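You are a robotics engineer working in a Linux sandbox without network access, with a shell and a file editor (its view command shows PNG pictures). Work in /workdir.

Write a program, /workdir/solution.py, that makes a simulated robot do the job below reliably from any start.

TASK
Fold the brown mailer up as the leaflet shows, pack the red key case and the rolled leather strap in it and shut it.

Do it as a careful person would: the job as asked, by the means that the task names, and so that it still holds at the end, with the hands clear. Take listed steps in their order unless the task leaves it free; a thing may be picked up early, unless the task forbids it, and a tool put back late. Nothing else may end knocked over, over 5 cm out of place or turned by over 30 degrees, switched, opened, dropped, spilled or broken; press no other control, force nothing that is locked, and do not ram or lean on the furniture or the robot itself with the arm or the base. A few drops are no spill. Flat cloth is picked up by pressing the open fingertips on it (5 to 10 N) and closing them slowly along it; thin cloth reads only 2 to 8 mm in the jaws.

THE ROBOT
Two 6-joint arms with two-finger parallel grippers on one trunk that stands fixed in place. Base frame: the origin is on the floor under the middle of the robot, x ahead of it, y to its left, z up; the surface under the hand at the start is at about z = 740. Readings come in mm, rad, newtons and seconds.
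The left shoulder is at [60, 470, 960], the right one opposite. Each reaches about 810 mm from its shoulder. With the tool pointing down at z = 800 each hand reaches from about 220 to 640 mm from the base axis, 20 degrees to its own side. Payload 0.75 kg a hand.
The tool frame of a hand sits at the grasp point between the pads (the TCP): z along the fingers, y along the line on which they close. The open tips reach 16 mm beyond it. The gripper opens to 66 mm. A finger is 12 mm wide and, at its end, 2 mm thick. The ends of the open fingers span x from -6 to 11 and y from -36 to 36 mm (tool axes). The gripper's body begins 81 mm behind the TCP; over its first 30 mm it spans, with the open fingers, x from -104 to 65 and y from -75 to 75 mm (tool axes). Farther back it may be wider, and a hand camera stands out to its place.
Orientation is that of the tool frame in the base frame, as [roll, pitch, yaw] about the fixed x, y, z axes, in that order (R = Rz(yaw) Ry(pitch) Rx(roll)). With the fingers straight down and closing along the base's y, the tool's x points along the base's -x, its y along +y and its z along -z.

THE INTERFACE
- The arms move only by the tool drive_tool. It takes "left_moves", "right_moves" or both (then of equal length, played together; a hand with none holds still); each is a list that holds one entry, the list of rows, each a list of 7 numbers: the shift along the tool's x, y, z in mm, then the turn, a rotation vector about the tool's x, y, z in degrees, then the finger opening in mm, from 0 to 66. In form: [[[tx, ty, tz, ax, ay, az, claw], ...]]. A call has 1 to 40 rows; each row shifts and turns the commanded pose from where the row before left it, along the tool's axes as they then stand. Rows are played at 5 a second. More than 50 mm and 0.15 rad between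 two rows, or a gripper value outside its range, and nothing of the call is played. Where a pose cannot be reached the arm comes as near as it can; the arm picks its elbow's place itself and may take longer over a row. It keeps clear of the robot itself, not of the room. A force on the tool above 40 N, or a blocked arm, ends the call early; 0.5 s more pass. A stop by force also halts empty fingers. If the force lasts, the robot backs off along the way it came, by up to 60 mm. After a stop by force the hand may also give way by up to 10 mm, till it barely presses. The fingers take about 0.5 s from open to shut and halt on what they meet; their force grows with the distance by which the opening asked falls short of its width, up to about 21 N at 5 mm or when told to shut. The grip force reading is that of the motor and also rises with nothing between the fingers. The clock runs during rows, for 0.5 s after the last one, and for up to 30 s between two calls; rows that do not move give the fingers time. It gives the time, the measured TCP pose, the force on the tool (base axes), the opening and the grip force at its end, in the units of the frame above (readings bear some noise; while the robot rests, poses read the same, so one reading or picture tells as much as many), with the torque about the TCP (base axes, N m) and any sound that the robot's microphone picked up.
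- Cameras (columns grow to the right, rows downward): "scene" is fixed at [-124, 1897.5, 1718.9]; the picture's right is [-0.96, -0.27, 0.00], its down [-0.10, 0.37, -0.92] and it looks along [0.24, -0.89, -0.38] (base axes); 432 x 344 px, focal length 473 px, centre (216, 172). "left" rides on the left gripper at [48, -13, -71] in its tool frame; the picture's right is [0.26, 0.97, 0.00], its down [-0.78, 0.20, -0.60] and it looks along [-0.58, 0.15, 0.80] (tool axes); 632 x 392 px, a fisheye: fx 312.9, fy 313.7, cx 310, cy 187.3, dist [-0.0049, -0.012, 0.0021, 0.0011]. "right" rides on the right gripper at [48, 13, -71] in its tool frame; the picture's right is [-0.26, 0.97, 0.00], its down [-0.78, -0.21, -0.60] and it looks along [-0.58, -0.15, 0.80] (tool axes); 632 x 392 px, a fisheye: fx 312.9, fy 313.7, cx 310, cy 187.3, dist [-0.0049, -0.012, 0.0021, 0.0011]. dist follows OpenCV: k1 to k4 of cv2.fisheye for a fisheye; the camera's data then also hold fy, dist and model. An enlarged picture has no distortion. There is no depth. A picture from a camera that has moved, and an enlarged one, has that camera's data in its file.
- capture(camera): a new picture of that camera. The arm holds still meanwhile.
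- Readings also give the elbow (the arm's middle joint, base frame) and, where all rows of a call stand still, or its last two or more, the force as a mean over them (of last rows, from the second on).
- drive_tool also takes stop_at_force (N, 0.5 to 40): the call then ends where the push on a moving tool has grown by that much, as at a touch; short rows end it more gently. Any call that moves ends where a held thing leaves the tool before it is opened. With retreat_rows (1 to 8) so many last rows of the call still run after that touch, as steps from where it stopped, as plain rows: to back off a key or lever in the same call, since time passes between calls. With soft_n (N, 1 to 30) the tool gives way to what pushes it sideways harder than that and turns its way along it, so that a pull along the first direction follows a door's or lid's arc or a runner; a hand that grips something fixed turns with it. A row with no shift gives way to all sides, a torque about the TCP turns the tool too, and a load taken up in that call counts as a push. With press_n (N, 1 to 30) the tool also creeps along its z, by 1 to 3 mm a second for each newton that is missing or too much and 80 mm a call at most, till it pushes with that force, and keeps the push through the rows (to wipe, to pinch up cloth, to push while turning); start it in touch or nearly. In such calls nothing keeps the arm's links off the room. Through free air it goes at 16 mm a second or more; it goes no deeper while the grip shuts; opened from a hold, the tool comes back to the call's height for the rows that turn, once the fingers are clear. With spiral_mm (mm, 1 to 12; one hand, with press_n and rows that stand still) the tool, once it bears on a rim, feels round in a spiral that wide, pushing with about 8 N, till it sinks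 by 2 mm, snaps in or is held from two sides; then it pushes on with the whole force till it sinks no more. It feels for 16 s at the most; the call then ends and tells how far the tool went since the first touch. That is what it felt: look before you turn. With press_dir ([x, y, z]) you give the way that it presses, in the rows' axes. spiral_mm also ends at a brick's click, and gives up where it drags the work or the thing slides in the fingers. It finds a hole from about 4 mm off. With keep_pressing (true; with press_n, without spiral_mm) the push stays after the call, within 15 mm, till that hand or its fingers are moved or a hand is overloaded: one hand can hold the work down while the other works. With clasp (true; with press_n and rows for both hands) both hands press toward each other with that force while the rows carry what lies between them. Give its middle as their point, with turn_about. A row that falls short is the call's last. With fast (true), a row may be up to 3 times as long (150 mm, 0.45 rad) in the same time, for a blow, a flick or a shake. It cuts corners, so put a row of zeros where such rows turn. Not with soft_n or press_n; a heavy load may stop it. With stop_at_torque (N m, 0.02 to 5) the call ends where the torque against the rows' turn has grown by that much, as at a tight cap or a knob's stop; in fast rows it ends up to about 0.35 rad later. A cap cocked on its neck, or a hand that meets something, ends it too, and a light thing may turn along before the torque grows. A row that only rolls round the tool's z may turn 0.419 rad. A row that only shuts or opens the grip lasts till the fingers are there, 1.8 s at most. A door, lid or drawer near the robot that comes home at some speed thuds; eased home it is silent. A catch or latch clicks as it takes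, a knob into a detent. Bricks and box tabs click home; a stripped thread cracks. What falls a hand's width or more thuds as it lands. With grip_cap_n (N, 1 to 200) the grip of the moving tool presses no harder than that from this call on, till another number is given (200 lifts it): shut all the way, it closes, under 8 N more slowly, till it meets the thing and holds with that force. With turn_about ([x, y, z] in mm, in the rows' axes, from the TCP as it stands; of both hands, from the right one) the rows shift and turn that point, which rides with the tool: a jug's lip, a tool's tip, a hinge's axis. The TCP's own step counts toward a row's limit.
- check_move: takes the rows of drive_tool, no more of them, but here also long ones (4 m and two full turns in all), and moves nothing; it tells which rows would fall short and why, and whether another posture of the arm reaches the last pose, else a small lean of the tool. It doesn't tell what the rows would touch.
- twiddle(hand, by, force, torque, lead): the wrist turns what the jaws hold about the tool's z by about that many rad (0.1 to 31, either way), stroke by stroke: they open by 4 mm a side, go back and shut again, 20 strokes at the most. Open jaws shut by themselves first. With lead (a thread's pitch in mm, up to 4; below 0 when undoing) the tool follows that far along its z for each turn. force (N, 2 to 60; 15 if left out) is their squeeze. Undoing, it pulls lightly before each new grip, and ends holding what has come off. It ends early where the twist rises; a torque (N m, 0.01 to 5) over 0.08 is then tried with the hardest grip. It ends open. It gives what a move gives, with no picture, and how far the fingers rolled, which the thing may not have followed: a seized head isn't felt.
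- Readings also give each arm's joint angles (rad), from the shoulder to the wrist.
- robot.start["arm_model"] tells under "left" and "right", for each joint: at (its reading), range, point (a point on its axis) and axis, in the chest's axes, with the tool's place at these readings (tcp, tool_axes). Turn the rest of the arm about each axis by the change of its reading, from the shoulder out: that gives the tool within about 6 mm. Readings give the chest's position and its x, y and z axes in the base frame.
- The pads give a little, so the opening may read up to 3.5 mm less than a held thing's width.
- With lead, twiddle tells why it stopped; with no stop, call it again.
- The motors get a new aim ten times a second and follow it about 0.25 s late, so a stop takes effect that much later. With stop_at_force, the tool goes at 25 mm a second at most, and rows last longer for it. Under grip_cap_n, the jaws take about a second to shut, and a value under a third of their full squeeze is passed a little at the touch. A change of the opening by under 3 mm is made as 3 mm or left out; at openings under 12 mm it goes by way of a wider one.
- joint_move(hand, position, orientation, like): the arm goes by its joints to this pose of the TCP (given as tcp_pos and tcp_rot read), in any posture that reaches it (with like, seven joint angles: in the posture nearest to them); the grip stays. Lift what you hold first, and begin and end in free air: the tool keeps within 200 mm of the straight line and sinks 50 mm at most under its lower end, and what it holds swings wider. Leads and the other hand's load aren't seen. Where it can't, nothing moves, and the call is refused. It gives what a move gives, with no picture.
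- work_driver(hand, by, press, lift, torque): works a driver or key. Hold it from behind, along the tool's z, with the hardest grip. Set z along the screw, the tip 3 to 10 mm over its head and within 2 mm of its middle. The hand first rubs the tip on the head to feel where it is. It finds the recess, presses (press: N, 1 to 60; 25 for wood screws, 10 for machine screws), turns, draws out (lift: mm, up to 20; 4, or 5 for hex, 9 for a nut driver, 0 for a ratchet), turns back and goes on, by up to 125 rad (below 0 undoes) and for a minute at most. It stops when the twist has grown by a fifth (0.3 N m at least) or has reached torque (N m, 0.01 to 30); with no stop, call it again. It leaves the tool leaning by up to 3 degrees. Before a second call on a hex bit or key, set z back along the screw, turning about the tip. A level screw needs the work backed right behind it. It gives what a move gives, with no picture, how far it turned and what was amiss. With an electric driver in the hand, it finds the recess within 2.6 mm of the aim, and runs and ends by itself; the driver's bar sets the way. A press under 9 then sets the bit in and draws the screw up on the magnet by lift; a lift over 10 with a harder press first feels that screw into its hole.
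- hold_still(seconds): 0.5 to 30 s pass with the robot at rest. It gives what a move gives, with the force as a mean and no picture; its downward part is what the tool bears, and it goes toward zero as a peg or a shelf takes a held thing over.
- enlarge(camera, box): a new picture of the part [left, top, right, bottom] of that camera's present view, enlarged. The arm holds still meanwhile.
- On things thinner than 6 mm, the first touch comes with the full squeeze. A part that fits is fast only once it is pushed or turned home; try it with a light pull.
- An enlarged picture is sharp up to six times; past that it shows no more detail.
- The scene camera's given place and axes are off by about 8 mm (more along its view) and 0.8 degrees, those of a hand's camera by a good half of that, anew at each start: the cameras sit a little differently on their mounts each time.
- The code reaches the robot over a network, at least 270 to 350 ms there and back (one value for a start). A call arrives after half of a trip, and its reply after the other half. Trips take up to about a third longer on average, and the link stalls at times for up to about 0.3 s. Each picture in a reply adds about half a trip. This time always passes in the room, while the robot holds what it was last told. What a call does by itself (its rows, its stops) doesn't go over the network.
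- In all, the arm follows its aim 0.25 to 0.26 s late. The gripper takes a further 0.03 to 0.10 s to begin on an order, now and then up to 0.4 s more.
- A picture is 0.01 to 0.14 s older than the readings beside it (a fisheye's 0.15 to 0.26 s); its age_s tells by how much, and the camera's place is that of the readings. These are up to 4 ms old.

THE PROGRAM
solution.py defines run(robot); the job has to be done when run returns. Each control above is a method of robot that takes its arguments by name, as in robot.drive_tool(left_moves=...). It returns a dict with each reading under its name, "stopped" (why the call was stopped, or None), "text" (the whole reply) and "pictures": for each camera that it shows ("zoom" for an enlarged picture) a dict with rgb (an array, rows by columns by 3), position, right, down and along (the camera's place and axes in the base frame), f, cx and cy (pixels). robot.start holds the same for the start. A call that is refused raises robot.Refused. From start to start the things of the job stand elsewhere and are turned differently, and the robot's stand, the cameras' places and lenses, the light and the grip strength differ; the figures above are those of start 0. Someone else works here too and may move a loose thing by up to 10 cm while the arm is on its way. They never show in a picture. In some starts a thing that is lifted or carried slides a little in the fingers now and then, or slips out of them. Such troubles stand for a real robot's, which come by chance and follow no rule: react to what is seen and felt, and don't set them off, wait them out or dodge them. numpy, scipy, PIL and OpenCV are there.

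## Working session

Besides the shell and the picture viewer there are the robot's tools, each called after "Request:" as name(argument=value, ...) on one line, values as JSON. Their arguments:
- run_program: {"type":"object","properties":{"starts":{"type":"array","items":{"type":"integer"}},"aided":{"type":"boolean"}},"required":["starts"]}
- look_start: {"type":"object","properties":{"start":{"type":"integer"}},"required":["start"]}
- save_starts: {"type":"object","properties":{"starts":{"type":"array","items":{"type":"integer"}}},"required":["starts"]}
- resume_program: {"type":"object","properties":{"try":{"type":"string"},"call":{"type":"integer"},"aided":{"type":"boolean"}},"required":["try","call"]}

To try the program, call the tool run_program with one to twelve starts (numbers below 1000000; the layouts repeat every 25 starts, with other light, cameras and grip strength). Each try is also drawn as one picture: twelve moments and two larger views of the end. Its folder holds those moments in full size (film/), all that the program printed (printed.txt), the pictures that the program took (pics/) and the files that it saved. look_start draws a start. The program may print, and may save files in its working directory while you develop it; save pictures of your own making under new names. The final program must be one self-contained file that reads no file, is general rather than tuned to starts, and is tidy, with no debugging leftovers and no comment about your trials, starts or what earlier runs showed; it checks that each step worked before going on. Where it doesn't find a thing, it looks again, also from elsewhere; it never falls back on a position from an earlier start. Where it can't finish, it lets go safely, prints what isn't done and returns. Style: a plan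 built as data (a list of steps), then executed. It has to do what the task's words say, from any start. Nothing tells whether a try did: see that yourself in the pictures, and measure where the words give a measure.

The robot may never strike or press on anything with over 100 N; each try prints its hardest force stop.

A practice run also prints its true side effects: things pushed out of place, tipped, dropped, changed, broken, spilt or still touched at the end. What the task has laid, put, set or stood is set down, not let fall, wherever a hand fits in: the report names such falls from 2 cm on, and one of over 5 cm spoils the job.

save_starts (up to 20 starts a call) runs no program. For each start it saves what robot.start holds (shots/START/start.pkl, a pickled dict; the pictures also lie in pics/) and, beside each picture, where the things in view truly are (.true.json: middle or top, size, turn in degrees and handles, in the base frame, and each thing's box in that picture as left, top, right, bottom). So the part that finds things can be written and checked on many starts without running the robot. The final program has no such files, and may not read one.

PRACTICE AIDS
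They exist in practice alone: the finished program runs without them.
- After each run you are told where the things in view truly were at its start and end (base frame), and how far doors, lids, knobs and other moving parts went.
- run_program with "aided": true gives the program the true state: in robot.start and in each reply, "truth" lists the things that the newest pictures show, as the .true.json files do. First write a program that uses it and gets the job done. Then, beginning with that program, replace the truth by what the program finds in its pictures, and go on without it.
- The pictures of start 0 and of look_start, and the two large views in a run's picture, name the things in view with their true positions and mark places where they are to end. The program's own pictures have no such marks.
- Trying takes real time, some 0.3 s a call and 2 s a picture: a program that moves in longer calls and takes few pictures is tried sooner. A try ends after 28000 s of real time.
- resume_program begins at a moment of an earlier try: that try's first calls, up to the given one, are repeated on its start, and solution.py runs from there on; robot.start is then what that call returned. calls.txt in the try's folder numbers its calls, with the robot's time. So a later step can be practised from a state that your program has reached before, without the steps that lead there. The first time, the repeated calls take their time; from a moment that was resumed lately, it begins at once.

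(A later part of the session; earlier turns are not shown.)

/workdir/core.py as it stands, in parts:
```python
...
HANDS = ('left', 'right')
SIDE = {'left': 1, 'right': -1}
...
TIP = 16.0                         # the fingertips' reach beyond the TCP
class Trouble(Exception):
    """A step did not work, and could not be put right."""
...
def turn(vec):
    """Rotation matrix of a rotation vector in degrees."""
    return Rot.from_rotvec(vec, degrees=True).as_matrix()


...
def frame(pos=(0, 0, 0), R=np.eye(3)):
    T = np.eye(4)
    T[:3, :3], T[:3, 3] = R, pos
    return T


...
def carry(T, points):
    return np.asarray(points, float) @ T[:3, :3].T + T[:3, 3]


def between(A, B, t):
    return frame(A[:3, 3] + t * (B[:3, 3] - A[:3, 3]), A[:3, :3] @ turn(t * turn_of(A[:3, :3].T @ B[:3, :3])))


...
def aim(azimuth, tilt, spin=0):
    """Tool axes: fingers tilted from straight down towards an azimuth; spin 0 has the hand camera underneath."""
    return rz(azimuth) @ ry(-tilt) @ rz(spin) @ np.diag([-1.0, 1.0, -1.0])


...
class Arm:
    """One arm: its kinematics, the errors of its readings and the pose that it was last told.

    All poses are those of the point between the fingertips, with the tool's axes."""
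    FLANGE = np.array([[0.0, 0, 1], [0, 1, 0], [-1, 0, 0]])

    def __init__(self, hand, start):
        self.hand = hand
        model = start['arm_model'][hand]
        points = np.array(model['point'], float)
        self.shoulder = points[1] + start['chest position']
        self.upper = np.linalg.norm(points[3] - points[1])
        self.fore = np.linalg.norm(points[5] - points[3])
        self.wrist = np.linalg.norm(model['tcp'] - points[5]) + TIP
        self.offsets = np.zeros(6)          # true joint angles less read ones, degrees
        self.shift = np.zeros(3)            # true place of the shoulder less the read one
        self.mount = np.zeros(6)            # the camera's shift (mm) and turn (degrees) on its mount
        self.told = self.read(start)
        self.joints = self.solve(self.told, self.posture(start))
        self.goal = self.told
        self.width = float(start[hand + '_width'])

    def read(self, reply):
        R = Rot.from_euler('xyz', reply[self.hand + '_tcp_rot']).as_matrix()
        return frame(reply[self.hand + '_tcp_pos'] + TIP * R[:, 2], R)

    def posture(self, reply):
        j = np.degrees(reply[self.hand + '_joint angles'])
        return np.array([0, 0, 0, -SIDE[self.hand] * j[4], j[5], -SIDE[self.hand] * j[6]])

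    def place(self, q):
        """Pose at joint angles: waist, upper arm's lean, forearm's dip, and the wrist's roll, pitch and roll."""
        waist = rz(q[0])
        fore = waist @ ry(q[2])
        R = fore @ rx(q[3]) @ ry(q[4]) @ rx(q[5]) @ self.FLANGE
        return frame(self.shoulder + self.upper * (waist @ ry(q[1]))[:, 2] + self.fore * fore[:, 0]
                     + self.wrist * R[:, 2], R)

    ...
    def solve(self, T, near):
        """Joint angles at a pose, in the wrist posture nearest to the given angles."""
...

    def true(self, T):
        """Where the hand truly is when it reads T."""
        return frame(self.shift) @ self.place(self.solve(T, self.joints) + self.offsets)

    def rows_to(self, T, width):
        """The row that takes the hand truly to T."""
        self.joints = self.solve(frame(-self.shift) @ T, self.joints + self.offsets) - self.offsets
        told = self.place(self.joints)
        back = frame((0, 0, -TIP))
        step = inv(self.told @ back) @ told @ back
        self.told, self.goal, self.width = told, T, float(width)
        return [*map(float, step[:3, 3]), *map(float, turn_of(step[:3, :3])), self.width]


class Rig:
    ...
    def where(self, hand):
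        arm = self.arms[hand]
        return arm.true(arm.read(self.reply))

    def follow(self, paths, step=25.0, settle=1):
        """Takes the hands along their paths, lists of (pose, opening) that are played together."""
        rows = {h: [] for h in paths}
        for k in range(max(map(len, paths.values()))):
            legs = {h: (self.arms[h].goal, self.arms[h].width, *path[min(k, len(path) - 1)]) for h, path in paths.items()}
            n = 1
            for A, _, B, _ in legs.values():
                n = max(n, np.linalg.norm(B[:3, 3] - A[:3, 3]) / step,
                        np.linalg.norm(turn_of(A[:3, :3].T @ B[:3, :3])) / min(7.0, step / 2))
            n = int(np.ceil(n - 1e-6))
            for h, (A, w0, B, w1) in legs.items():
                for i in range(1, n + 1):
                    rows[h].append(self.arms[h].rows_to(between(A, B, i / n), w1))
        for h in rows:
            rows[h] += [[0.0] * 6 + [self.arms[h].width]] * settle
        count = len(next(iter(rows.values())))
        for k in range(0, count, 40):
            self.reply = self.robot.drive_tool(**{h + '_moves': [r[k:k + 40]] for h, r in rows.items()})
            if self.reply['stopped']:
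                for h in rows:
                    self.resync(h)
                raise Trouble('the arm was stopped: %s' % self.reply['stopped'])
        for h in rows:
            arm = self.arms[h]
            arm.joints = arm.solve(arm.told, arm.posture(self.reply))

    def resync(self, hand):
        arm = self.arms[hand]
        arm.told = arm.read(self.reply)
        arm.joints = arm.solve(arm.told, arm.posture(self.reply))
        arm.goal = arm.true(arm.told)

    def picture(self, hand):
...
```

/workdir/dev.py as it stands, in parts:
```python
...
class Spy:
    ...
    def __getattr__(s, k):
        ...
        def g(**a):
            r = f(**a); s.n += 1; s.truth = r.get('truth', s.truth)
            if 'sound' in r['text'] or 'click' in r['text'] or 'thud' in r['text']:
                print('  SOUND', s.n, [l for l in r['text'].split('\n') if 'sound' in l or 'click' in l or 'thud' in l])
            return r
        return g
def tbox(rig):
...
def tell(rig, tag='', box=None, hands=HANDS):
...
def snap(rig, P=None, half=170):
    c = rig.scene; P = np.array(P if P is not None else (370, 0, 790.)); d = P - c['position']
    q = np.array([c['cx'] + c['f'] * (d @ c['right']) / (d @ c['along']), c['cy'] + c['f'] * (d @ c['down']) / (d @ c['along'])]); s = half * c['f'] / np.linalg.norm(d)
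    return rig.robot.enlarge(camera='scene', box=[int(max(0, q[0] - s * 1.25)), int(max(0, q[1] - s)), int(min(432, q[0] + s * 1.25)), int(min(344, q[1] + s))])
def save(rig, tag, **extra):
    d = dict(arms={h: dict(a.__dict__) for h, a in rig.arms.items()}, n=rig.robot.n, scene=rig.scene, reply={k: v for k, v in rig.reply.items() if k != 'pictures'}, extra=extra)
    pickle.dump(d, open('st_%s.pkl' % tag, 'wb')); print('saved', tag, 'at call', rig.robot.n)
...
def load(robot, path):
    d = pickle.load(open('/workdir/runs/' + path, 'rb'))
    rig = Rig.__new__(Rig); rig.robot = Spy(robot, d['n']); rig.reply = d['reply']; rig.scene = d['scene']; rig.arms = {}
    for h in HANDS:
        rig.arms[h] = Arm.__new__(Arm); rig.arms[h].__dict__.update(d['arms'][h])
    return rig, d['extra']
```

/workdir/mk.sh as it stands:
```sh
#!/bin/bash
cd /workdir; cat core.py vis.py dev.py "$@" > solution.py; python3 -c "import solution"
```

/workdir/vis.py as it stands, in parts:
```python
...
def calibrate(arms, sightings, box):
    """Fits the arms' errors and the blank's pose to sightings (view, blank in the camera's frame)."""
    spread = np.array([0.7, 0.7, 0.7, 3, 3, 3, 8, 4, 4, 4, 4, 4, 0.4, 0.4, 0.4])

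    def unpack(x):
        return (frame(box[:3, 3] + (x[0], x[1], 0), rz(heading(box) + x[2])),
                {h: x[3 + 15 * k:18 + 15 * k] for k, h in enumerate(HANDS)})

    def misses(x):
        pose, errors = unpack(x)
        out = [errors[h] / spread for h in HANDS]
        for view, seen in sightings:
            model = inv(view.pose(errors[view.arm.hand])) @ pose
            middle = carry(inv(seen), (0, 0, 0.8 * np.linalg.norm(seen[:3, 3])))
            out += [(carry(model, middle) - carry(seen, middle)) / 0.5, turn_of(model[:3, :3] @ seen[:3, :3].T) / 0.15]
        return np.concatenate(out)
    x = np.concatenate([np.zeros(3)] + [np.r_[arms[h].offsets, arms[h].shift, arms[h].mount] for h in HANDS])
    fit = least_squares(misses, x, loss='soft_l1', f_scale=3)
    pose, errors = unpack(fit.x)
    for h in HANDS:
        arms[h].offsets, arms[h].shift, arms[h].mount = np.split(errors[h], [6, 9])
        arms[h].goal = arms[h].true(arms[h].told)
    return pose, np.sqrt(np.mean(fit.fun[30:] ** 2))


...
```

Request:
run_program(starts=[13], aided=true)

```text
start 13: the program crashed; ended at 88 s after 47 calls; force stops 1, the hardest at 40 N; side effects: none; picture: runs/008_start13/film.png
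truly, at the start (base frame, mm): brown mailer middle [320.0, -93.0, 741.0], turned -85.0 degrees; red key case middle [383.0, -435.0, 748.0], turned 19.0 degrees; brown mailer inside top [324.0, -93.0, 743.0], turned -85.0 degrees; rolled leather strap middle [370.0, 283.0, 751.0], turned -90.0 degrees; brown mailer right inner wall middle [337.0, -281.0, 741.0], turned to 0.0 degrees (shut 90.0, open 0.0); brown mailer right wall top middle [334.0, -247.0, 741.0], turned to 0.0 degrees (shut 90.0, open 0.0); brown mailer right outer wall middle [331.0, -213.0, 741.0], turned to -0.0 degrees (shut 90.0, open 0.0); brown mailer right back ear middle [414.0, -193.0, 741.0], turned to 0.0 degrees (shut 90.0, open 0.0); brown mailer left back ear middle [393.0, 23.0, 741.0], turned to 0.0 degrees (shut 90.0, open 0.0); brown mailer left outer wall middle [308.0, 26.0, 741.0], turned to -0.0 degrees (shut 90.0, open 0.0); brown mailer left wall top middle [305.0, 61.0, 741.0], turned to 0.0 degrees (shut 90.0, open 0.0); brown mailer right front ear middle [246.0, -209.0, 741.0], turned to -0.0 degrees (shut 90.0, open 0.0); brown mailer left inner wall middle [302.0, 95.0, 741.0], turned to 0.0 degrees (shut 90.0, open 0.0); brown mailer left lid wing middle [479.0, 23.0, 741.0], turned to 0.0 degrees (shut 90.0, open 0.0); brown mailer back wall middle [405.0, -85.0, 741.0], turned to -0.0 degrees (shut 90.0, open 0.0); brown mailer left front ear middle [226.0, 7.0, 741.0], turned to -0.0 degrees (shut 90.0, open 0.0)
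truly, at the end (base frame, mm): brown mailer middle [320.0, -93.0, 741.0], turned -85.0 degrees; red key case middle [383.0, -435.0, 748.0], turned 19.0 degrees; brown mailer inside top [324.0, -93.0, 743.0], turned -85.0 degrees; rolled leather strap middle [370.0, 283.0, 751.0], turned -90.0 degrees; brown mailer right lid wing middle [498.0, -177.0, 741.0], turned to 0.0 degrees (shut 90.0, open 0.0); brown mailer right back ear middle [414.0, -193.0, 741.0], turned to 0.0 degrees (shut 90.0, open 0.0); brown mailer right inner wall middle [337.0, -281.0, 741.0], turned to 0.0 degrees (shut 90.0, open 0.0); brown mailer right wall top middle [334.0, -247.0, 741.0], turned to 0.0 degrees (shut 90.0, open 0.0); brown mailer right outer wall middle [331.0, -213.0, 741.0], turned to -0.0 degrees (shut 90.0, open 0.0); brown mailer lid middle [488.0, -77.0, 741.0], turned to -0.0 degrees (shut 90.0, open 0.0); brown mailer back wall middle [405.0, -85.0, 741.0], turned to -0.0 degrees (shut 90.0, open 0.0); brown mailer tuck flap middle [568.0, -70.0, 741.0], turned to -0.0 degrees (shut 90.0, open 0.0); brown mailer right front ear middle [246.0, -209.0, 741.0], turned to -0.0 degrees (shut 90.0, open 0.0); brown mailer left inner wall middle [302.0, 95.0, 741.0], turned to 0.0 degrees (shut 90.0, open 0.0); brown mailer left lid wing middle [479.0, 23.0, 741.0], turned to 0.0 degrees (shut 90.0, open 0.0); brown mailer front wall middle [235.0, -101.0, 741.0], turned to 0.0 degrees (shut 90.0, open 0.0)
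truly, parts that move: brown mailer right inner wall turns from 90 (shut) to 0 (open) degrees: 0 at the start, 0 to 0 on the way, 0 at the end; brown mailer right wall top turns from 90 (shut) to 0 (open) degrees: 0 at the start, 0 to 0 on the way, 0 at the end; brown mailer right outer wall turns from 90 (shut) to 0 (open) degrees: -0 at the start, -0 to -0 on the way, -0 at the end; brown mailer right back ear turns from 90 (shut) to 0 (open) degrees: 0 at the start, 0 to 0 on the way, 0 at the end; brown mailer left back ear turns from 90 (shut) to 0 (open) degrees: 0 at the start, 0 to 0 on the way, 0 at the end; brown mailer left outer wall turns from 90 (shut) to 0 (open) degrees: -0 at the start, -0 to -0 on the way, -0 at the end; brown mailer left wall top turns from 90 (shut) to 0 (open) degrees: 0 at the start, 0 to 0 on the way, 0 at the end; brown mailer right front ear turns from 90 (shut) to 0 (open) degrees: -0 at the start, -0 to -0 on the way, -0 at the end
box [318.  -95.4 740. ] 5.07560532865577 misfit 0.7170780517158275
left [-0.2  0.4  0.2  1.2  1.4  3.5] [ 2.8 -3.8  1.1] [-0.5 -1.9 -4.7  0.   0.   0.1]
right [ 0.5  0.   0.1 -3.4  0.7  1.2] [-2.8  3.8 -1.1] [ 3.9  1.  -9.6  0.2 -0.3 -0.2]
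saved cal at call 36
[37 73s] above  | r tip [ 479.2 -299.9  780.2] err [-0.8  0.1  0.2] F [-8.2 -4.3  3. ] w 0.0
[38 75s] dz 10  | r tip [ 482.4 -298.4  754.7] err [2.4 1.6 4.7] F [-1.7 -1.1  2.8] w 0.0
[39 76s] dz 4  | r tip [ 482.4 -298.5  748.2] err [2.4 1.5 4.2] F [-1.2 -0.3  3. ] w 0.0
[40 78s] dz 0  | r tip [ 482.6 -298.4  743.9] err [2.6 1.6 3.9] F [-1.   0.   3.4] w 0.0
[41 79s] dz -4  | r tip [ 482.4 -298.1  740.3] err [2.4 1.9 4.3] F [-1.9 -0.8  3.1] w 0.0
[42 81s] dz -8  | r tip [ 482.4 -298.3  739. ] err [2.4 1.7 7. ] F [-2.8 -1.3  9.1] w 0.0
[43 82s] dz -14  | r tip [ 482.6 -298.3  738.7] err [ 2.6  1.7 12.7] F [-9.6 -4.9 21. ] w 0.0
[44 84s] dz -14  | r tip [ 482.7 -298.3  738.7] err [ 2.7  1.7 12.7] F [-9.9 -4.6 22.5] w 0.0
[45 85s] d [5, 0]  | r tip [ 482.7 -298.3  738.7] err [-2.3  1.7  8.7] F [-18.   -6.4  20.6] w 0.0
[46 86s] d [10, 0]  | r tip [ 484.1 -298.   738.6] err [-5.9  2.   8.6] F [-23.3  -7.7  24.8] w 0.0
Traceback (most recent call last):
  File "solution.py", line 449, in run
    rig.follow({h:[(frame(P+[*d,-10],R),0)]},step=10,settle=2); tell(rig,'d %s'%d,hands=[h])
    ~~~~~~~~~~^^^^^^^^^^^^^^^^^^^^^^^^^^^^^^^^^^^^^^^^^^^^^^^^
  File "solution.py", line 183, in follow
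    raise Trouble('the arm was stopped: %s' % self.reply['stopped'])
<run_path>.Trouble: the arm was stopped: stopped in row 3 (right hand): the force on the tool passed its limit at 40 N (the readings are from after the stop); the commanded pose is now the measured one
```

```bash
cd /workdir
cat > e2.py <<'E'
def run(robot):
    rig,ex=load(robot,'008_start13/st_cal.pkl')
    rng=np.random.default_rng(0); log=[]
    for base in ({'left':frame((330,130,800),aim(-60,10)),'right':frame((330,-130,800),aim(60,10))},{'left':frame((350,80,800),aim(-100,45,90)),'right':frame((280,-100,800),aim(100,40,0))}):
        rig.follow({h:[(base[h],0)] for h in HANDS},step=40)
        for k in range(22):
            sc=(1,1,.3,.3,2)[k%5]
            prev={h:rig.arms[h].joints.copy() for h in HANDS}
            T={}
            for h in HANDS:
                g=between(rig.arms[h].goal,base[h],.3*min(sc,1))
                T[h]=[(frame(g[:3,3]+rng.normal(size=3)*8*sc,turn(rng.normal(size=3)*2*sc)@g[:3,:3]),0)]
            rig.follow(T,step=(10,25)[k%2],settle=1+k%3//2*3)
            for h in HANDS: log.append((h,prev[h],rig.arms[h].joints.copy(),np.degrees(rig.reply[h+'_joint angles']),rig.arms[h].solve(rig.arms[h].read(rig.reply),rig.arms[h].joints),k,rig.reply[h+'_ft_force']))
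    pickle.dump(log,open('log.pkl','wb'))
E
./mk.sh e2.py
```

```text
(no output)
```

Request:
resume_program(try="008_start13", call=36)

```text
start 13: the program ran to its end; ended at 146 s after 46 calls; force stops 0; side effects: none; picture: runs/009_start13/film.png
truly, at the start (base frame, mm): brown mailer middle [320.0, -93.0, 741.0], turned -85.0 degrees; red key case middle [383.0, -435.0, 748.0], turned 19.0 degrees; brown mailer inside top [324.0, -93.0, 743.0], turned -85.0 degrees; rolled leather strap middle [370.0, 283.0, 751.0], turned -90.0 degrees; brown mailer right inner wall middle [337.0, -281.0, 741.0], turned to 0.0 degrees (shut 90.0, open 0.0); brown mailer right wall top middle [334.0, -247.0, 741.0], turned to 0.0 degrees (shut 90.0, open 0.0); brown mailer right outer wall middle [331.0, -213.0, 741.0], turned to -0.0 degrees (shut 90.0, open 0.0); brown mailer right back ear middle [414.0, -193.0, 741.0], turned to 0.0 degrees (shut 90.0, open 0.0); brown mailer left back ear middle [393.0, 23.0, 741.0], turned to 0.0 degrees (shut 90.0, open 0.0); brown mailer left outer wall middle [308.0, 26.0, 741.0], turned to -0.0 degrees (shut 90.0, open 0.0); brown mailer left wall top middle [305.0, 61.0, 741.0], turned to 0.0 degrees (shut 90.0, open 0.0); brown mailer right front ear middle [246.0, -209.0, 741.0], turned to -0.0 degrees (shut 90.0, open 0.0); brown mailer left inner wall middle [302.0, 95.0, 741.0], turned to 0.0 degrees (shut 90.0, open 0.0); brown mailer left lid wing middle [479.0, 23.0, 741.0], turned to 0.0 degrees (shut 90.0, open 0.0); brown mailer back wall middle [405.0, -85.0, 741.0], turned to -0.0 degrees (shut 90.0, open 0.0); brown mailer left front ear middle [226.0, 7.0, 741.0], turned to -0.0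 degrees (shut 90.0, open 0.0)
truly, at the end (base frame, mm): brown mailer middle [320.0, -93.0, 741.0], turned -85.0 degrees; red key case middle [383.0, -435.0, 748.0], turned 19.0 degrees; brown mailer inside top [324.0, -93.0, 743.0], turned -85.0 degrees; rolled leather strap middle [370.0, 283.0, 751.0], turned -90.0 degrees; brown mailer front wall middle [235.0, -101.0, 741.0], turned to 0.0 degrees (shut 90.0, open 0.0); brown mailer left inner wall middle [302.0, 95.0, 741.0], turned to 0.0 degrees (shut 90.0, open 0.0); brown mailer left wall top middle [305.0, 61.0, 741.0], turned to 0.0 degrees (shut 90.0, open 0.0); brown mailer left back ear middle [393.0, 23.0, 741.0], turned to 0.0 degrees (shut 90.0, open 0.0); brown mailer left outer wall middle [308.0, 26.0, 741.0], turned to -0.0 degrees (shut 90.0, open 0.0); brown mailer right front ear middle [246.0, -209.0, 741.0], turned to -0.0 degrees (shut 90.0, open 0.0); brown mailer left front ear middle [226.0, 7.0, 741.0], turned to -0.0 degrees (shut 90.0, open 0.0); brown mailer left lid wing middle [479.0, 23.0, 741.0], turned to 0.0 degrees (shut 90.0, open 0.0); brown mailer right outer wall middle [331.0, -213.0, 741.0], turned to -0.0 degrees (shut 90.0, open 0.0); brown mailer back wall middle [405.0, -85.0, 741.0], turned to -0.0 degrees (shut 90.0, open 0.0); brown mailer right wall top middle [334.0, -247.0, 741.0], turned to 0.0 degrees (shut 90.0, open 0.0); brown mailer right back ear middle [414.0, -193.0, 741.0], turned to 0.0 degrees (shut 90.0, open 0.0)
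truly, parts that move: brown mailer right inner wall turns from 90 (shut) to 0 (open) degrees: 0 at the start, 0 to 0 on the way, 0 at the end; brown mailer right wall top turns from 90 (shut) to 0 (open) degrees: 0 at the start, 0 to 0 on the way, 0 at the end; brown mailer right outer wall turns from 90 (shut) to 0 (open) degrees: -0 at the start, -0 to -0 on the way, -0 at the end; brown mailer right back ear turns from 90 (shut) to 0 (open) degrees: 0 at the start, 0 to 0 on the way, 0 at the end; brown mailer left back ear turns from 90 (shut) to 0 (open) degrees: 0 at the start, 0 to 0 on the way, 0 at the end; brown mailer left outer wall turns from 90 (shut) to 0 (open) degrees: -0 at the start, -0 to -0 on the way, -0 at the end; brown mailer left wall top turns from 90 (shut) to 0 (open) degrees: 0 at the start, 0 to 0 on the way, 0 at the end; brown mailer right front ear turns from 90 (shut) to 0 (open) degrees: -0 at the start, -0 to -0 on the way, -0 at the end
```

```bash
cd /workdir; cat > t8.py <<'E'
import pickle,numpy as np,cv2
np.set_printoptions(precision=2,suppress=True,linewidth=220)
log=pickle.load(open('runs/009_start13/log.pkl','rb'))
im=np.full((560,1500,3),255,np.uint8)
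for r,h in enumerate(('left','right')):
    s=1 if h=='left' else -1
    L=[l for l in log if l[0]==h]
    def conv(j): return np.array([-s*j[0],j[1]+11.31,j[1]+j[3]-90,-s*j[4],j[5],-s*j[6]])
    def mot(q): q=q.copy(); q[...,2]-=q[...,1]; return q
    prev=mot(np.array([l[1] for l in L])); told=mot(np.array([l[2] for l in L])); rd=mot(np.array([conv(l[3]) for l in L])); r2=mot(np.array([l[4] for l in L]))
    print(h,'joint reading vs ik',(rd-r2).mean(0),(rd-r2).std(0))
    for j in range(6):
        x=(told-prev)[:,j]; y=(told-rd)[:,j]
        ox,oy=125+250*j,140+280*r
        cv2.line(im,(ox-110,oy),(ox+110,oy),(0,0,0)); cv2.line(im,(ox,oy-120),(ox,oy+120),(0,0,0))
        for t in(-1,-.5,.5,1): cv2.line(im,(ox-110,int(oy-t*110)),(ox+110,int(oy-t*110)),(220,220,220))
        for k,(a,b,l) in enumerate(zip(x,y,L)): cv2.circle(im,(int(ox+np.clip(a,-4,4)*27),int(oy-b*110)),3,(0,0,255) if k<22 else (255,0,0),-1 if l[5]%3==2 else 1)
cv2.imwrite('pics/m.png',im)
E
python3 t8.py
```

```text
left joint reading vs ik [-0.    0.09 -0.07  0.02  0.04  0.04] [0.04 0.04 0.06 0.09 0.05 0.09]
right joint reading vs ik [ 0.03  0.11 -0.11 -0.03 -0.    0.01] [0.04 0.04 0.06 0.14 0.08 0.13]
```

View /workdir/pics/m.png

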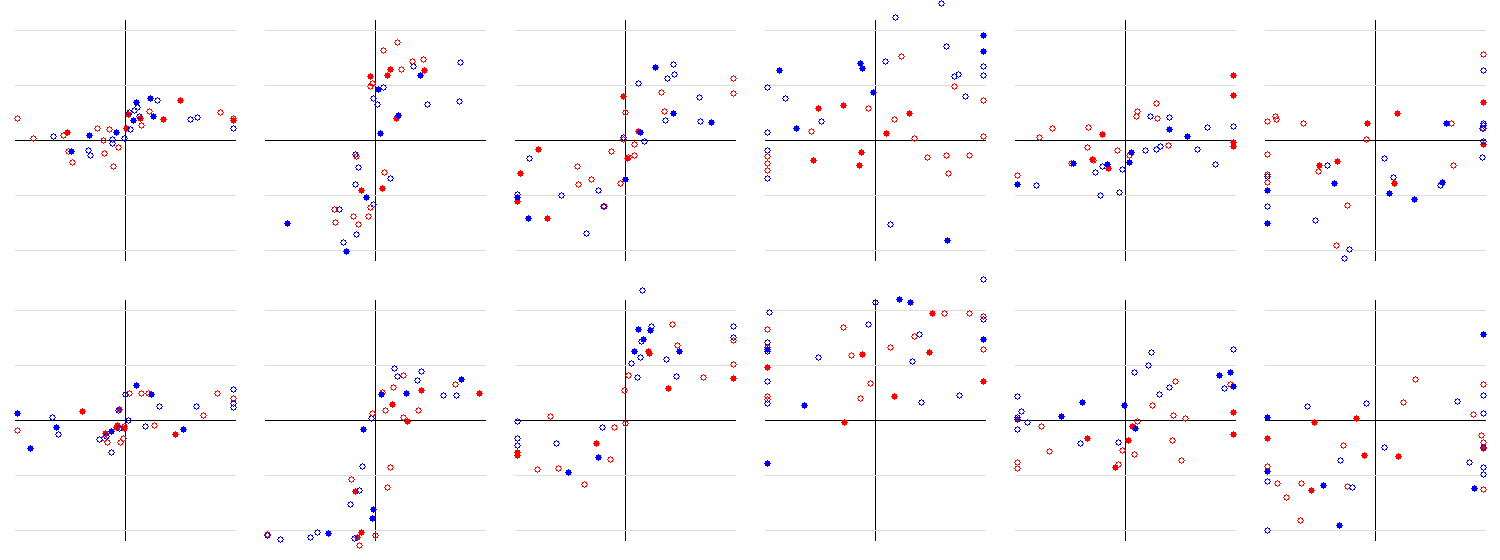

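```bash
cd /workdir; cat > t9.py <<'E'
exec(open('core.py').read())
import pickle
np.set_printoptions(precision=2,suppress=True,linewidth=220)
log=pickle.load(open('runs/009_start13/log.pkl','rb'))
st=pickle.load(open('shots/13/start.pkl','rb'))
im=np.full((560,1500,3),255,np.uint8)
for r,h in enumerate(('left','right')):
    s=SIDE[h]; A=Arm(h,st)
    L=[l for l in log if l[0]==h]
    def conv(j): return np.array([-s*j[0],j[1]+11.31-.1,j[1]+j[3]-90,-s*j[4],j[5],-s*j[6]])
    def mot(q): q=q.copy(); q[...,2]-=q[...,1]; return q
    told=mot(np.array([l[2] for l in L])); rd=mot(np.array([conv(l[3]) for l in L])); prev=mot(np.array([l[1] for l in L]))
    for name,back in (('tcp',16),('wrist',A.wrist)):
        tau=[]
        for l in L:
            q=conv(l[3]); f=lambda q: carry(A.place(q),(0,0,-back))
            J=np.array([(f(q+np.array(d)*.01)-f(q))/np.radians(.01) for d in ([1,0,0,0,0,0],[0,1,1,0,0,0],[0,0,1,0,0,0])])
            tau.append(J@l[6]/1000)
        tau=np.array(tau)
        for j in range(3):
            X=np.c_[tau[:,j],np.arange(44)<22,np.arange(44)>=22]; y=(told-rd)[:,j]; c=np.linalg.lstsq(X,y,rcond=None)[0]
            print(h,name,j,c,'res %.2f of %.2f'%((y-X@c).std(),y.std()),'tau range',tau[:,j].min().round(1),tau[:,j].max().round(1))
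            if name=='tcp':
              ox,oy=125+250*j,140+280*r
              cv2.line(im,(ox-110,oy),(ox+110,oy),(0,0,0)); cv2.line(im,(ox,oy-120),(ox,oy+120),(0,0,0));cv2.line(im,(ox+640,oy),(ox+860,oy),(0,0,0)); cv2.line(im,(ox+750,oy-120),(ox+750,oy+120),(0,0,0))
              for k in range(44):
                cv2.circle(im,(int(ox+tau[k,j]*25),int(oy-y[k]*110)),3,(0,0,255) if k<22 else (255,0,0),-1)
                cv2.circle(im,(int(ox+750+np.clip((told-prev)[k,j],-4,4)*27),int(oy+tau[k,j]*25)),3,(0,0,255) if k<22 else (255,0,0),-1)
cv2.imwrite('pics/m.png',im)
E
python3 t9.py
```

```text
left tcp 0 [-0.04  0.08  0.14] res 0.15 of 0.15 tau range -1.2 2.0
left tcp 1 [-0.35  0.32  0.19] res 0.40 of 0.59 tau range -1.9 2.5
left tcp 2 [-0.2  -0.14 -0.12] res 0.24 of 0.42 tau range -2.7 3.3
left wrist 0 [-0.15  0.07  0.14] res 0.15 of 0.15 tau range -0.6 0.6
left wrist 1 [-0.39  0.3   0.22] res 0.14 of 0.59 tau range -1.5 3.0
left wrist 2 [-0.39 -0.12 -0.11] res 0.21 of 0.42 tau range -1.2 1.6
right tcp 0 [-0.14 -0.   -0.01] res 0.14 of 0.16 tau range -1.8 0.9
right tcp 1 [-0.34 -0.12 -0.09] res 0.50 of 0.59 tau range -1.7 2.6
right tcp 2 [-0.19  0.08  0.26] res 0.22 of 0.47 tau range -3.3 3.1
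right wrist 0 [-0.36  0.01  0.01] res 0.14 of 0.16 tau range -0.6 0.5
right wrist 1 [-0.42 -0.14 -0.02] res 0.13 of 0.59 tau range -1.4 2.4
right wrist 2 [-0.39  0.11  0.25] res 0.20 of 0.47 tau range -1.4 1.5
```

View /workdir/pics/m.png

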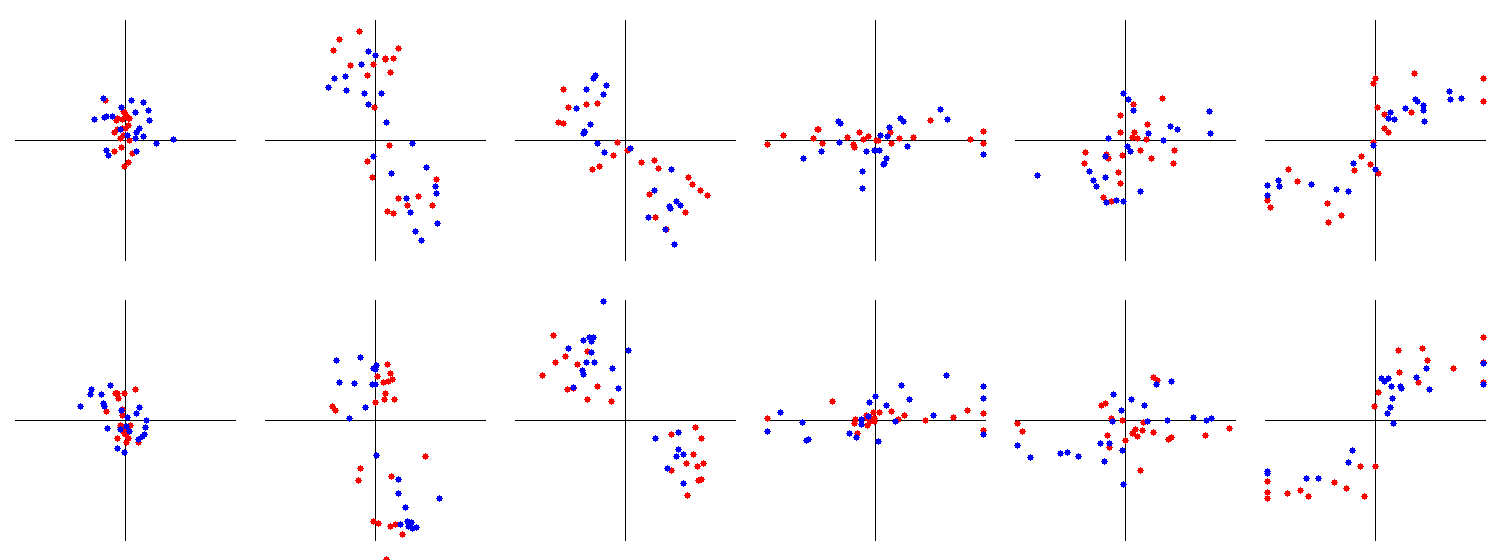

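```bash
cd /workdir; python3 - <<'E'
s=open('core.py').read()
s=s.replace("""    FLANGE = np.array([[0.0, 0, 1], [0, 1, 0], [-1, 0, 0]])
""","""    FLANGE = np.array([[0.0, 0, 1], [0, 1, 0], [-1, 0, 0]])
    MOTORS = np.eye(6) + np.outer(np.eye(6)[2], np.eye(6)[1])       # the forearm dips with the upper arm's lean
    SLACK = np.array([0.12, 0.58, 0.5, 0.15, 0.15, 0.15])           # how far friction holds each motor back, degrees
""")
s=s.replace("""        self.told = self.read(start)
""","""        axes = Rot.from_matrix(np.array(model['tool_axes']).T).as_matrix()
        self.told = frame(np.add(model['tcp'], start['chest position']) + TIP * axes[:, 2], axes)
""")
s=s.replace("""        self.goal = self.told
""","""        self.drift = np.zeros(6)            # which way each motor last turned, -1 to 1
        self.trim = np.zeros(6)             # what has to be added to the joints' aim to get them there
        self.goal = self.told
""")
s=s.replace("""        self.joints = self.solve(frame(-self.shift) @ T, self.joints + self.offsets) - self.offsets
        told = self.place(self.joints)
""","""        joints = self.solve(frame(-self.shift) @ T, self.joints + self.offsets) - self.offsets
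        self.drift = np.clip(self.drift + np.linalg.solve(self.MOTORS, joints - self.joints) / 0.15, -1, 1)
        self.joints = joints
        told = self.place(joints + self.trim + self.MOTORS @ (self.SLACK * self.drift))
""")
s=s.replace("""            arm.joints = arm.solve(arm.told, arm.posture(self.reply))

""","""            arm.joints = arm.solve(arm.place(arm.joints), arm.posture(self.reply))

    def true_up(self, *hands):
        \"\"\"Corrects hands that stand in free air until they read their goal.\"\"\"
        for _ in range(3):
            off = [h for h in hands if np.linalg.norm((self.where(h) - self.arms[h].goal)[:3, 3]) > 1.2]
            if not off:
                return
            for h in off:
                arm = self.arms[h]
                miss = arm.joints - arm.solve(arm.read(self.reply), arm.joints)
                arm.trim = np.clip(arm.trim + 0.8 * miss, -1.5, 1.5)
                arm.drift = np.clip(arm.drift + np.linalg.solve(arm.MOTORS, miss) / 0.3, -1, 1)
            self.follow({h: [(self.arms[h].goal, self.arms[h].width)] for h in off})

""")
s=s.replace("        arm.goal = arm.true(arm.told)\n","        arm.goal, arm.drift = arm.true(arm.told), np.zeros(6)\n")
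open('core.py','w').write(s)
s=open('vis.py').read()
s=s.replace("arms[h].goal = arms[h].true(arms[h].told)","arms[h].goal = arms[h].true(arms[h].place(arms[h].joints))")
open('vis.py','w').write(s)
s=open('dev.py').read()
s=s.replace("rig.arms[h].__dict__.update(d['arms'][h])","rig.arms[h].drift = np.zeros(6); rig.arms[h].trim = np.zeros(6); rig.arms[h].__dict__.update(d['arms'][h])")
open('dev.py','w').write(s)
E
cat > e3.py <<'E'
def run(robot):
    rig,ex=load(robot,'008_start13/st_cal.pkl'); box=ex['box']
    def P(p,R,w=0,finger=0):
        R=box[:3,:3]@R; return (frame(carry(box,p)-finger*R[:,1]*(w/2+1),R),w)
    def show(tag,hands=HANDS,pic=True):
        if pic: snap(rig,carry(box,(0,-100,30)),130)
        tell(rig,tag,box,hands)
    RL=aim(-70,30,0); RR=aim(90,50,90)
    print(RR)
    f=-np.sign(RR[2,1])
    rig.follow({'left':[P((0,60,60),RL),P((0,50,15),RL)],'right':[P((0,-235,80),RR,40,f),P((0,-232,10),RR,40,f)]},step=30); show('above',pic=False)
    rig.true_up(*HANDS); show('trued',pic=False)
    rig.follow({'left':[P((0,50,-2),RL)],'right':[P((0,-230,0.5),RR,40,f)]},step=8); show('down')
    for v,z in ((-222,.5),(-217,.5),(-216,5),(-214,12),(-205,15),(-190,15)):
        rig.follow({'right':[P((0,v,z),RR,40,f)]},step=3); show('%s %s'%(v,z),['right'])
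        rig.robot.capture(camera='right')
    save(rig,'a',box=box)
E
./mk.sh e3.py
```

```text
(no output)
```

Request:
resume_program(try="008_start13", call=36, aided=true)

```text
start 13: the program ran to its end; ended at 96 s after 24 calls; force stops 0; side effects: none; picture: runs/010_start13/film.png
truly, at the start (base frame, mm): brown mailer middle [320.0, -93.0, 741.0], turned -85.0 degrees; red key case middle [383.0, -435.0, 748.0], turned 19.0 degrees; brown mailer inside top [324.0, -93.0, 743.0], turned -85.0 degrees; rolled leather strap middle [370.0, 283.0, 751.0], turned -90.0 degrees; brown mailer right inner wall middle [337.0, -281.0, 741.0], turned to 0.0 degrees (shut 90.0, open 0.0); brown mailer right wall top middle [334.0, -247.0, 741.0], turned to 0.0 degrees (shut 90.0, open 0.0); brown mailer right outer wall middle [331.0, -213.0, 741.0], turned to -0.0 degrees (shut 90.0, open 0.0); brown mailer right back ear middle [414.0, -193.0, 741.0], turned to 0.0 degrees (shut 90.0, open 0.0); brown mailer left back ear middle [393.0, 23.0, 741.0], turned to 0.0 degrees (shut 90.0, open 0.0); brown mailer left outer wall middle [308.0, 26.0, 741.0], turned to -0.0 degrees (shut 90.0, open 0.0); brown mailer left wall top middle [305.0, 61.0, 741.0], turned to 0.0 degrees (shut 90.0, open 0.0); brown mailer right front ear middle [246.0, -209.0, 741.0], turned to -0.0 degrees (shut 90.0, open 0.0); brown mailer left inner wall middle [302.0, 95.0, 741.0], turned to 0.0 degrees (shut 90.0, open 0.0); brown mailer left lid wing middle [479.0, 23.0, 741.0], turned to 0.0 degrees (shut 90.0, open 0.0); brown mailer back wall middle [405.0, -85.0, 741.0], turned to -0.0 degrees (shut 90.0, open 0.0); brown mailer left front ear middle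 [226.0, 7.0, 741.0], turned to -0.0 degrees (shut 90.0, open 0.0)
truly, at the end (base frame, mm): brown mailer middle [320.0, -93.0, 741.0], turned -85.0 degrees; red key case middle [383.0, -435.0, 748.0], turned 19.0 degrees; brown mailer inside top [324.0, -93.0, 743.0], turned -85.0 degrees; rolled leather strap middle [370.0, 283.0, 751.0], turned -90.0 degrees; brown mailer left wall top middle [305.0, 61.0, 741.0], turned to 0.0 degrees (shut 90.0, open 0.0); brown mailer left inner wall middle [302.0, 95.0, 741.0], turned to 0.0 degrees (shut 90.0, open 0.0); brown mailer left outer wall middle [308.0, 26.0, 741.0], turned to -0.0 degrees (shut 90.0, open 0.0); brown mailer left front ear middle [226.0, 7.0, 741.0], turned to -0.0 degrees (shut 90.0, open 0.0); brown mailer left back ear middle [393.0, 23.0, 741.0], turned to 0.0 degrees (shut 90.0, open 0.0); brown mailer right inner wall middle [337.0, -281.0, 741.0], turned to 0.0 degrees (shut 90.0, open 0.0); brown mailer right wall top middle [334.0, -247.0, 741.0], turned to 0.0 degrees (shut 90.0, open 0.0); brown mailer right outer wall middle [331.0, -213.0, 741.0], turned to -0.0 degrees (shut 90.0, open 0.0); brown mailer right back ear middle [414.0, -193.0, 741.0], turned to 0.0 degrees (shut 90.0, open 0.0); brown mailer right front ear middle [246.0, -209.0, 741.0], turned to -0.0 degrees (shut 90.0, open 0.0); brown mailer front wall middle [235.0, -101.0, 741.0], turned to 0.0 degrees (shut 90.0, open 0.0); brown mailer back wall middle [405.0, -85.0, 741.0], turned to -0.0 degrees (shut 90.0, open 0.0)
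truly, parts that move: brown mailer right inner wall turns from 90 (shut) to 0 (open) degrees: 0 at the start, 0 to 0 on the way, 0 at the end; brown mailer right wall top turns from 90 (shut) to 0 (open) degrees: 0 at the start, 0 to 0 on the way, 0 at the end; brown mailer right outer wall turns from 90 (shut) to 0 (open) degrees: -0 at the start, -0 to -0 on the way, -0 at the end; brown mailer right back ear turns from 90 (shut) to 0 (open) degrees: 0 at the start, 0 to 0 on the way, 0 at the end; brown mailer left back ear turns from 90 (shut) to 0 (open) degrees: 0 at the start, 0 to 0 on the way, 0 at the end; brown mailer left outer wall turns from 90 (shut) to 0 (open) degrees: -0 at the start, -0 to -0 on the way, -0 at the end; brown mailer left wall top turns from 90 (shut) to 0 (open) degrees: 0 at the start, 0 to 0 on the way, 0 at the end; brown mailer right front ear turns from 90 (shut) to 0 (open) degrees: -0 at the start, -0 to -0 on the way, -0 at the end
[[ 1.  -0.   0. ]
 [-0.  -0.6  0.8]
 [-0.  -0.8 -0.6]]
[37 73s] above box [320.0, -93.0, 741.0] 5.0 t0  | l tip [  5.6 168.2 107.9] err [  5.6 118.2  92.9] F [-3.8  6.9  2.1] w 0.0 | r tip [ -14.1 -213.7  132.8] err [-14.1   4.8 106.7] F [-6.8  0.3  0.5] w 40.0
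[40 77s] trued box [320.0, -93.0, 741.0] 5.0 t0  | l tip [ -8.9 156.7 100.4] err [ -8.9 106.7  85.4] F [-1.3  2.   3.1] w 0.0 | r tip [ -11.1 -213.   134.8] err [-11.1   5.5 108.7] F [ 4.9  0.9 -0.7] w 40.0
[42 78s] down box [320.0, -93.0, 741.0] 5.0 t0  | l tip [ -9.9 158.2  84.9] err [ -9.9 108.2  86.9] F [ 0.2 -1.5  3.8] w 0.0 | r tip [ -10.5 -213.1  133.5] err [-10.5   3.4 116.9] F [ 1.1 -1.6  3.8] w 40.0
[44 81s] -222 0.5 box [320.0, -93.0, 741.0] 5.0 t0  | r tip [ -12.5 -204.9  130. ] err [-12.5   3.6 113.4] F [-3.5 -1.4  1.5] w 40.0
[47 83s] -217 0.5 box [320.0, -93.0, 741.0] 5.0 t0  | r tip [ -10.4 -200.4  128.4] err [-10.4   3.1 111.8] F [-5.8  0.   0.3] w 40.0
[50 86s] -216 5 box [320.0, -93.0, 741.0] 5.0 t0  | r tip [  -7.  -201.   131.2] err [ -7.    1.5 110.1] F [-1.2  0.7 -5.4] w 40.0
[53 89s] -214 12 box [320.0, -93.0, 741.0] 5.0 t0  | r tip [  -2.1 -200.1  136.2] err [ -2.1   0.4 108.2] F [-0.1  0.5 -6.5] w 40.0
[56 92s] -205 15 box [320.0, -93.0, 741.0] 5.0 t0  | r tip [   4.6 -196.1  141.3] err [  4.6  -4.6 110.2] F [-5.6 -2.   0.4] w 40.0
[59 95s] -190 15 box [320.0, -93.0, 741.0] 5.0 t0  | r tip [  15.  -185.   137.8] err [ 15.   -8.5 106.8] F [-7.2 -2.7  0.7] w 40.0
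saved a at call 60
```

```bash
cd /workdir; python3 - <<'E'
s=open('dev.py').read()
s=s.replace("""            if 'sound' in r['text'] or 'click' in r['text'] or 'thud' in r['text']:
                print('  SOUND', s.n, [l for l in r['text'].split('\\n') if 'sound' in l or 'click' in l or 'thud' in l])
""","""            odd = [l for l in r['text'].split('\\n') if not l.startswith(('t:', 'left_', 'right_', 'chest', 'left joints', 'right joints', 'taken')) and 'times; it has' not in l and l.strip()]
            if odd: print('  TEXT', s.n, odd)
""")
open('dev.py','w').write(s)
E
cat runs/010_start13/calls.txt | head -5; sed -i 's/^    rig.true_up(\*HANDS); show(.trued.,pic=False)/    print(rig.reply["text"]); return/' e3.py; ./mk.sh e3.py
```

```text
1 2.5 s drive_tool
2 4.6 s drive_tool
3 4.9 s capture
4 10.2 s drive_tool
5 10.7 s capture
```

Request:
resume_program(try="008_start13", call=36, aided=true)

```text
start 13: the program ran to its end; ended at 74 s after 1 calls; force stops 0; side effects: none; picture: runs/011_start13/film.png
truly, at the start (base frame, mm): brown mailer middle [320.0, -93.0, 741.0], turned -85.0 degrees; red key case middle [383.0, -435.0, 748.0], turned 19.0 degrees; brown mailer inside top [324.0, -93.0, 743.0], turned -85.0 degrees; rolled leather strap middle [370.0, 283.0, 751.0], turned -90.0 degrees; brown mailer right inner wall middle [337.0, -281.0, 741.0], turned to 0.0 degrees (shut 90.0, open 0.0); brown mailer right wall top middle [334.0, -247.0, 741.0], turned to 0.0 degrees (shut 90.0, open 0.0); brown mailer right outer wall middle [331.0, -213.0, 741.0], turned to -0.0 degrees (shut 90.0, open 0.0); brown mailer right back ear middle [414.0, -193.0, 741.0], turned to 0.0 degrees (shut 90.0, open 0.0); brown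 mailer left back ear middle [393.0, 23.0, 741.0], turned to 0.0 degrees (shut 90.0, open 0.0); brown mailer left outer wall middle [308.0, 26.0, 741.0], turned to -0.0 degrees (shut 90.0, open 0.0); brown mailer left wall top middle [305.0, 61.0, 741.0], turned to 0.0 degrees (shut 90.0, open 0.0); brown mailer right front ear middle [246.0, -209.0, 741.0], turned to -0.0 degrees (shut 90.0, open 0.0); brown mailer left inner wall middle [302.0, 95.0, 741.0], turned to 0.0 degrees (shut 90.0, open 0.0); brown mailer left lid wing middle [479.0, 23.0, 741.0], turned to 0.0 degrees (shut 90.0, open 0.0); brown mailer back wall middle [405.0, -85.0, 741.0], turned to -0.0 degrees (shut 90.0, open 0.0); brown mailer left front ear middle [226.0, 7.0, 741.0], turned to -0.0 degrees (shut 90.0, open 0.0)
truly, at the end (base frame, mm): brown mailer middle [320.0, -93.0, 741.0], turned -85.0 degrees; red key case middle [383.0, -435.0, 748.0], turned 19.0 degrees; brown mailer inside top [324.0, -93.0, 743.0], turned -85.0 degrees; rolled leather strap middle [370.0, 283.0, 751.0], turned -90.0 degrees; brown mailer left inner wall middle [302.0, 95.0, 741.0], turned to 0.0 degrees (shut 90.0, open 0.0); brown mailer left wall top middle [305.0, 61.0, 741.0], turned to 0.0 degrees (shut 90.0, open 0.0); brown mailer left outer wall middle [308.0, 26.0, 741.0], turned to -0.0 degrees (shut 90.0, open 0.0); brown mailer right inner wall middle [337.0, -281.0, 741.0], turned to 0.0 degrees (shut 90.0, open 0.0); brown mailer left back ear middle [393.0, 23.0, 741.0], turned to 0.0 degrees (shut 90.0, open 0.0); brown mailer right wall top middle [334.0, -247.0, 741.0], turned to 0.0 degrees (shut 90.0, open 0.0); brown mailer left front ear middle [226.0, 7.0, 741.0], turned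 to -0.0 degrees (shut 90.0, open 0.0); brown mailer right outer wall middle [331.0, -213.0, 741.0], turned to -0.0 degrees (shut 90.0, open 0.0); brown mailer right front ear middle [246.0, -209.0, 741.0], turned to -0.0 degrees (shut 90.0, open 0.0); brown mailer right back ear middle [414.0, -193.0, 741.0], turned to 0.0 degrees (shut 90.0, open 0.0); brown mailer left lid wing middle [479.0, 23.0, 741.0], turned to 0.0 degrees (shut 90.0, open 0.0); brown mailer back wall middle [405.0, -85.0, 741.0], turned to -0.0 degrees (shut 90.0, open 0.0)
truly, parts that move: brown mailer right inner wall turns from 90 (shut) to 0 (open) degrees: 0 at the start, 0 to 0 on the way, 0 at the end; brown mailer right wall top turns from 90 (shut) to 0 (open) degrees: 0 at the start, 0 to 0 on the way, 0 at the end; brown mailer right outer wall turns from 90 (shut) to 0 (open) degrees: -0 at the start, -0 to -0 on the way, -0 at the end; brown mailer right back ear turns from 90 (shut) to 0 (open) degrees: 0 at the start, 0 to 0 on the way, 0 at the end; brown mailer left back ear turns from 90 (shut) to 0 (open) degrees: 0 at the start, 0 to 0 on the way, 0 at the end; brown mailer left outer wall turns from 90 (shut) to 0 (open) degrees: -0 at the start, -0 to -0 on the way, -0 at the end; brown mailer left wall top turns from 90 (shut) to 0 (open) degrees: 0 at the start, 0 to 0 on the way, 0 at the end; brown mailer right front ear turns from 90 (shut) to 0 (open) degrees: -0 at the start, -0 to -0 on the way, -0 at the end
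[[ 1.  -0.   0. ]
 [-0.  -0.6  0.8]
 [-0.  -0.8 -0.6]]
  TEXT 37 ['right hand out of reach, approached as far as the arm can: row 15 (row 15: joint 6 at its end (1 is at the shoulder); short by 3.0 mm and 0.035 rad)']
[37 73s] above box [320.0, -93.0, 741.0] 5.0 t0  | l tip [  5.5 168.  108. ] err [  5.5 118.   93. ] F [-4.1  6.7  2.1] w 0.0 | r tip [ -13.8 -213.5  132.4] err [-13.8   5.  106.3] F [-6.8  0.4  0.5] w 40.0
t: 73.4
left_tcp_pos: [304.9, 77.2, 865.9]
left_tcp_rot: [-3.07, 0.384, 2.244]
left_ft_force: [-4.7, 6.3, 2.1]
left_wrist_torque: [0.2, 0.05, -0.05]
left_width: 0.0
left_grasp_force: 19.8
left_joint angles: [0.998, 0.3, 0.0, 1.906, 0.065, 0.548, 0.038]
left_elbow: [139.1, 346.8, 1229.1]
right_tcp_pos: [330.7, -322.3, 890.4]
right_tcp_rot: [-2.486, 0.295, -0.761]
right_ft_force: [-6.8, -0.2, 0.5]
right_wrist_torque: [-0.18, -0.07, -0.08]
right_width: 40.0
right_grasp_force: 0.0
right_joint angles: [0.126, -0.129, 0.0, 2.538, 1.136, 0.67, -3.061]
right_elbow: [80.2, -467.0, 1265.1]
right hand out of reach, approached as far as the arm can: row 15 (row 15: joint 6 at its end (1 is at the shoulder); short by 3.0 mm and 0.035 rad)
left joints allow a turn about the tool's z of: [2.967, -2.967]
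right joints allow a turn about the tool's z of: [6.109, 0.0]
chest position: [-0.1, 0.1, 959.9]
chest axes: [[1.0, 0.0, 0.0], [0.0, 1.0, 0.0], [0.0, 0.0, 1.0]]
```

```bash
cd /workdir; python3 - <<'E'
s=open('core.py').read()
s=s.replace("""    def true(self, T):""","""    def allows(self, q):
        \"\"\"Whether joint angles lie within the arm's ranges, short of a straight elbow.\"\"\"
        return q[1] < 79 and 16 < 90 + q[2] - q[1] < 160 and abs(q[3]) < 172 and -102 < q[4] < 123 and abs(q[5]) < 172

    def true(self, T):""")
s=s.replace("""        self.drift = np.clip(self.drift + np.linalg.solve(self.MOTORS, joints""","""        if not self.allows(joints):
            raise Trouble('the %s hand cannot reach %s, joints %s' % (self.hand, T[:3, 3].round(), joints.round()))
        self.drift = np.clip(self.drift + np.linalg.solve(self.MOTORS, joints""")
s=s.replace("""            if self.reply['stopped']:
""","""            if self.reply['stopped'] or 'out of reach' in self.reply['text']:
""").replace("% self.reply['stopped'])","% (self.reply['stopped'] or 'out of reach'))")
open('core.py','w').write(s)
E
sed -i 's/^    print(rig.reply\["text"\]); return/    rig.true_up(*HANDS); show("trued",pic=False)/; s/RR=aim(90,50,90)/RR=aim(90,50,-90)/; /print(RR)/d' e3.py; ./mk.sh e3.py
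```

```text
(no output)
```

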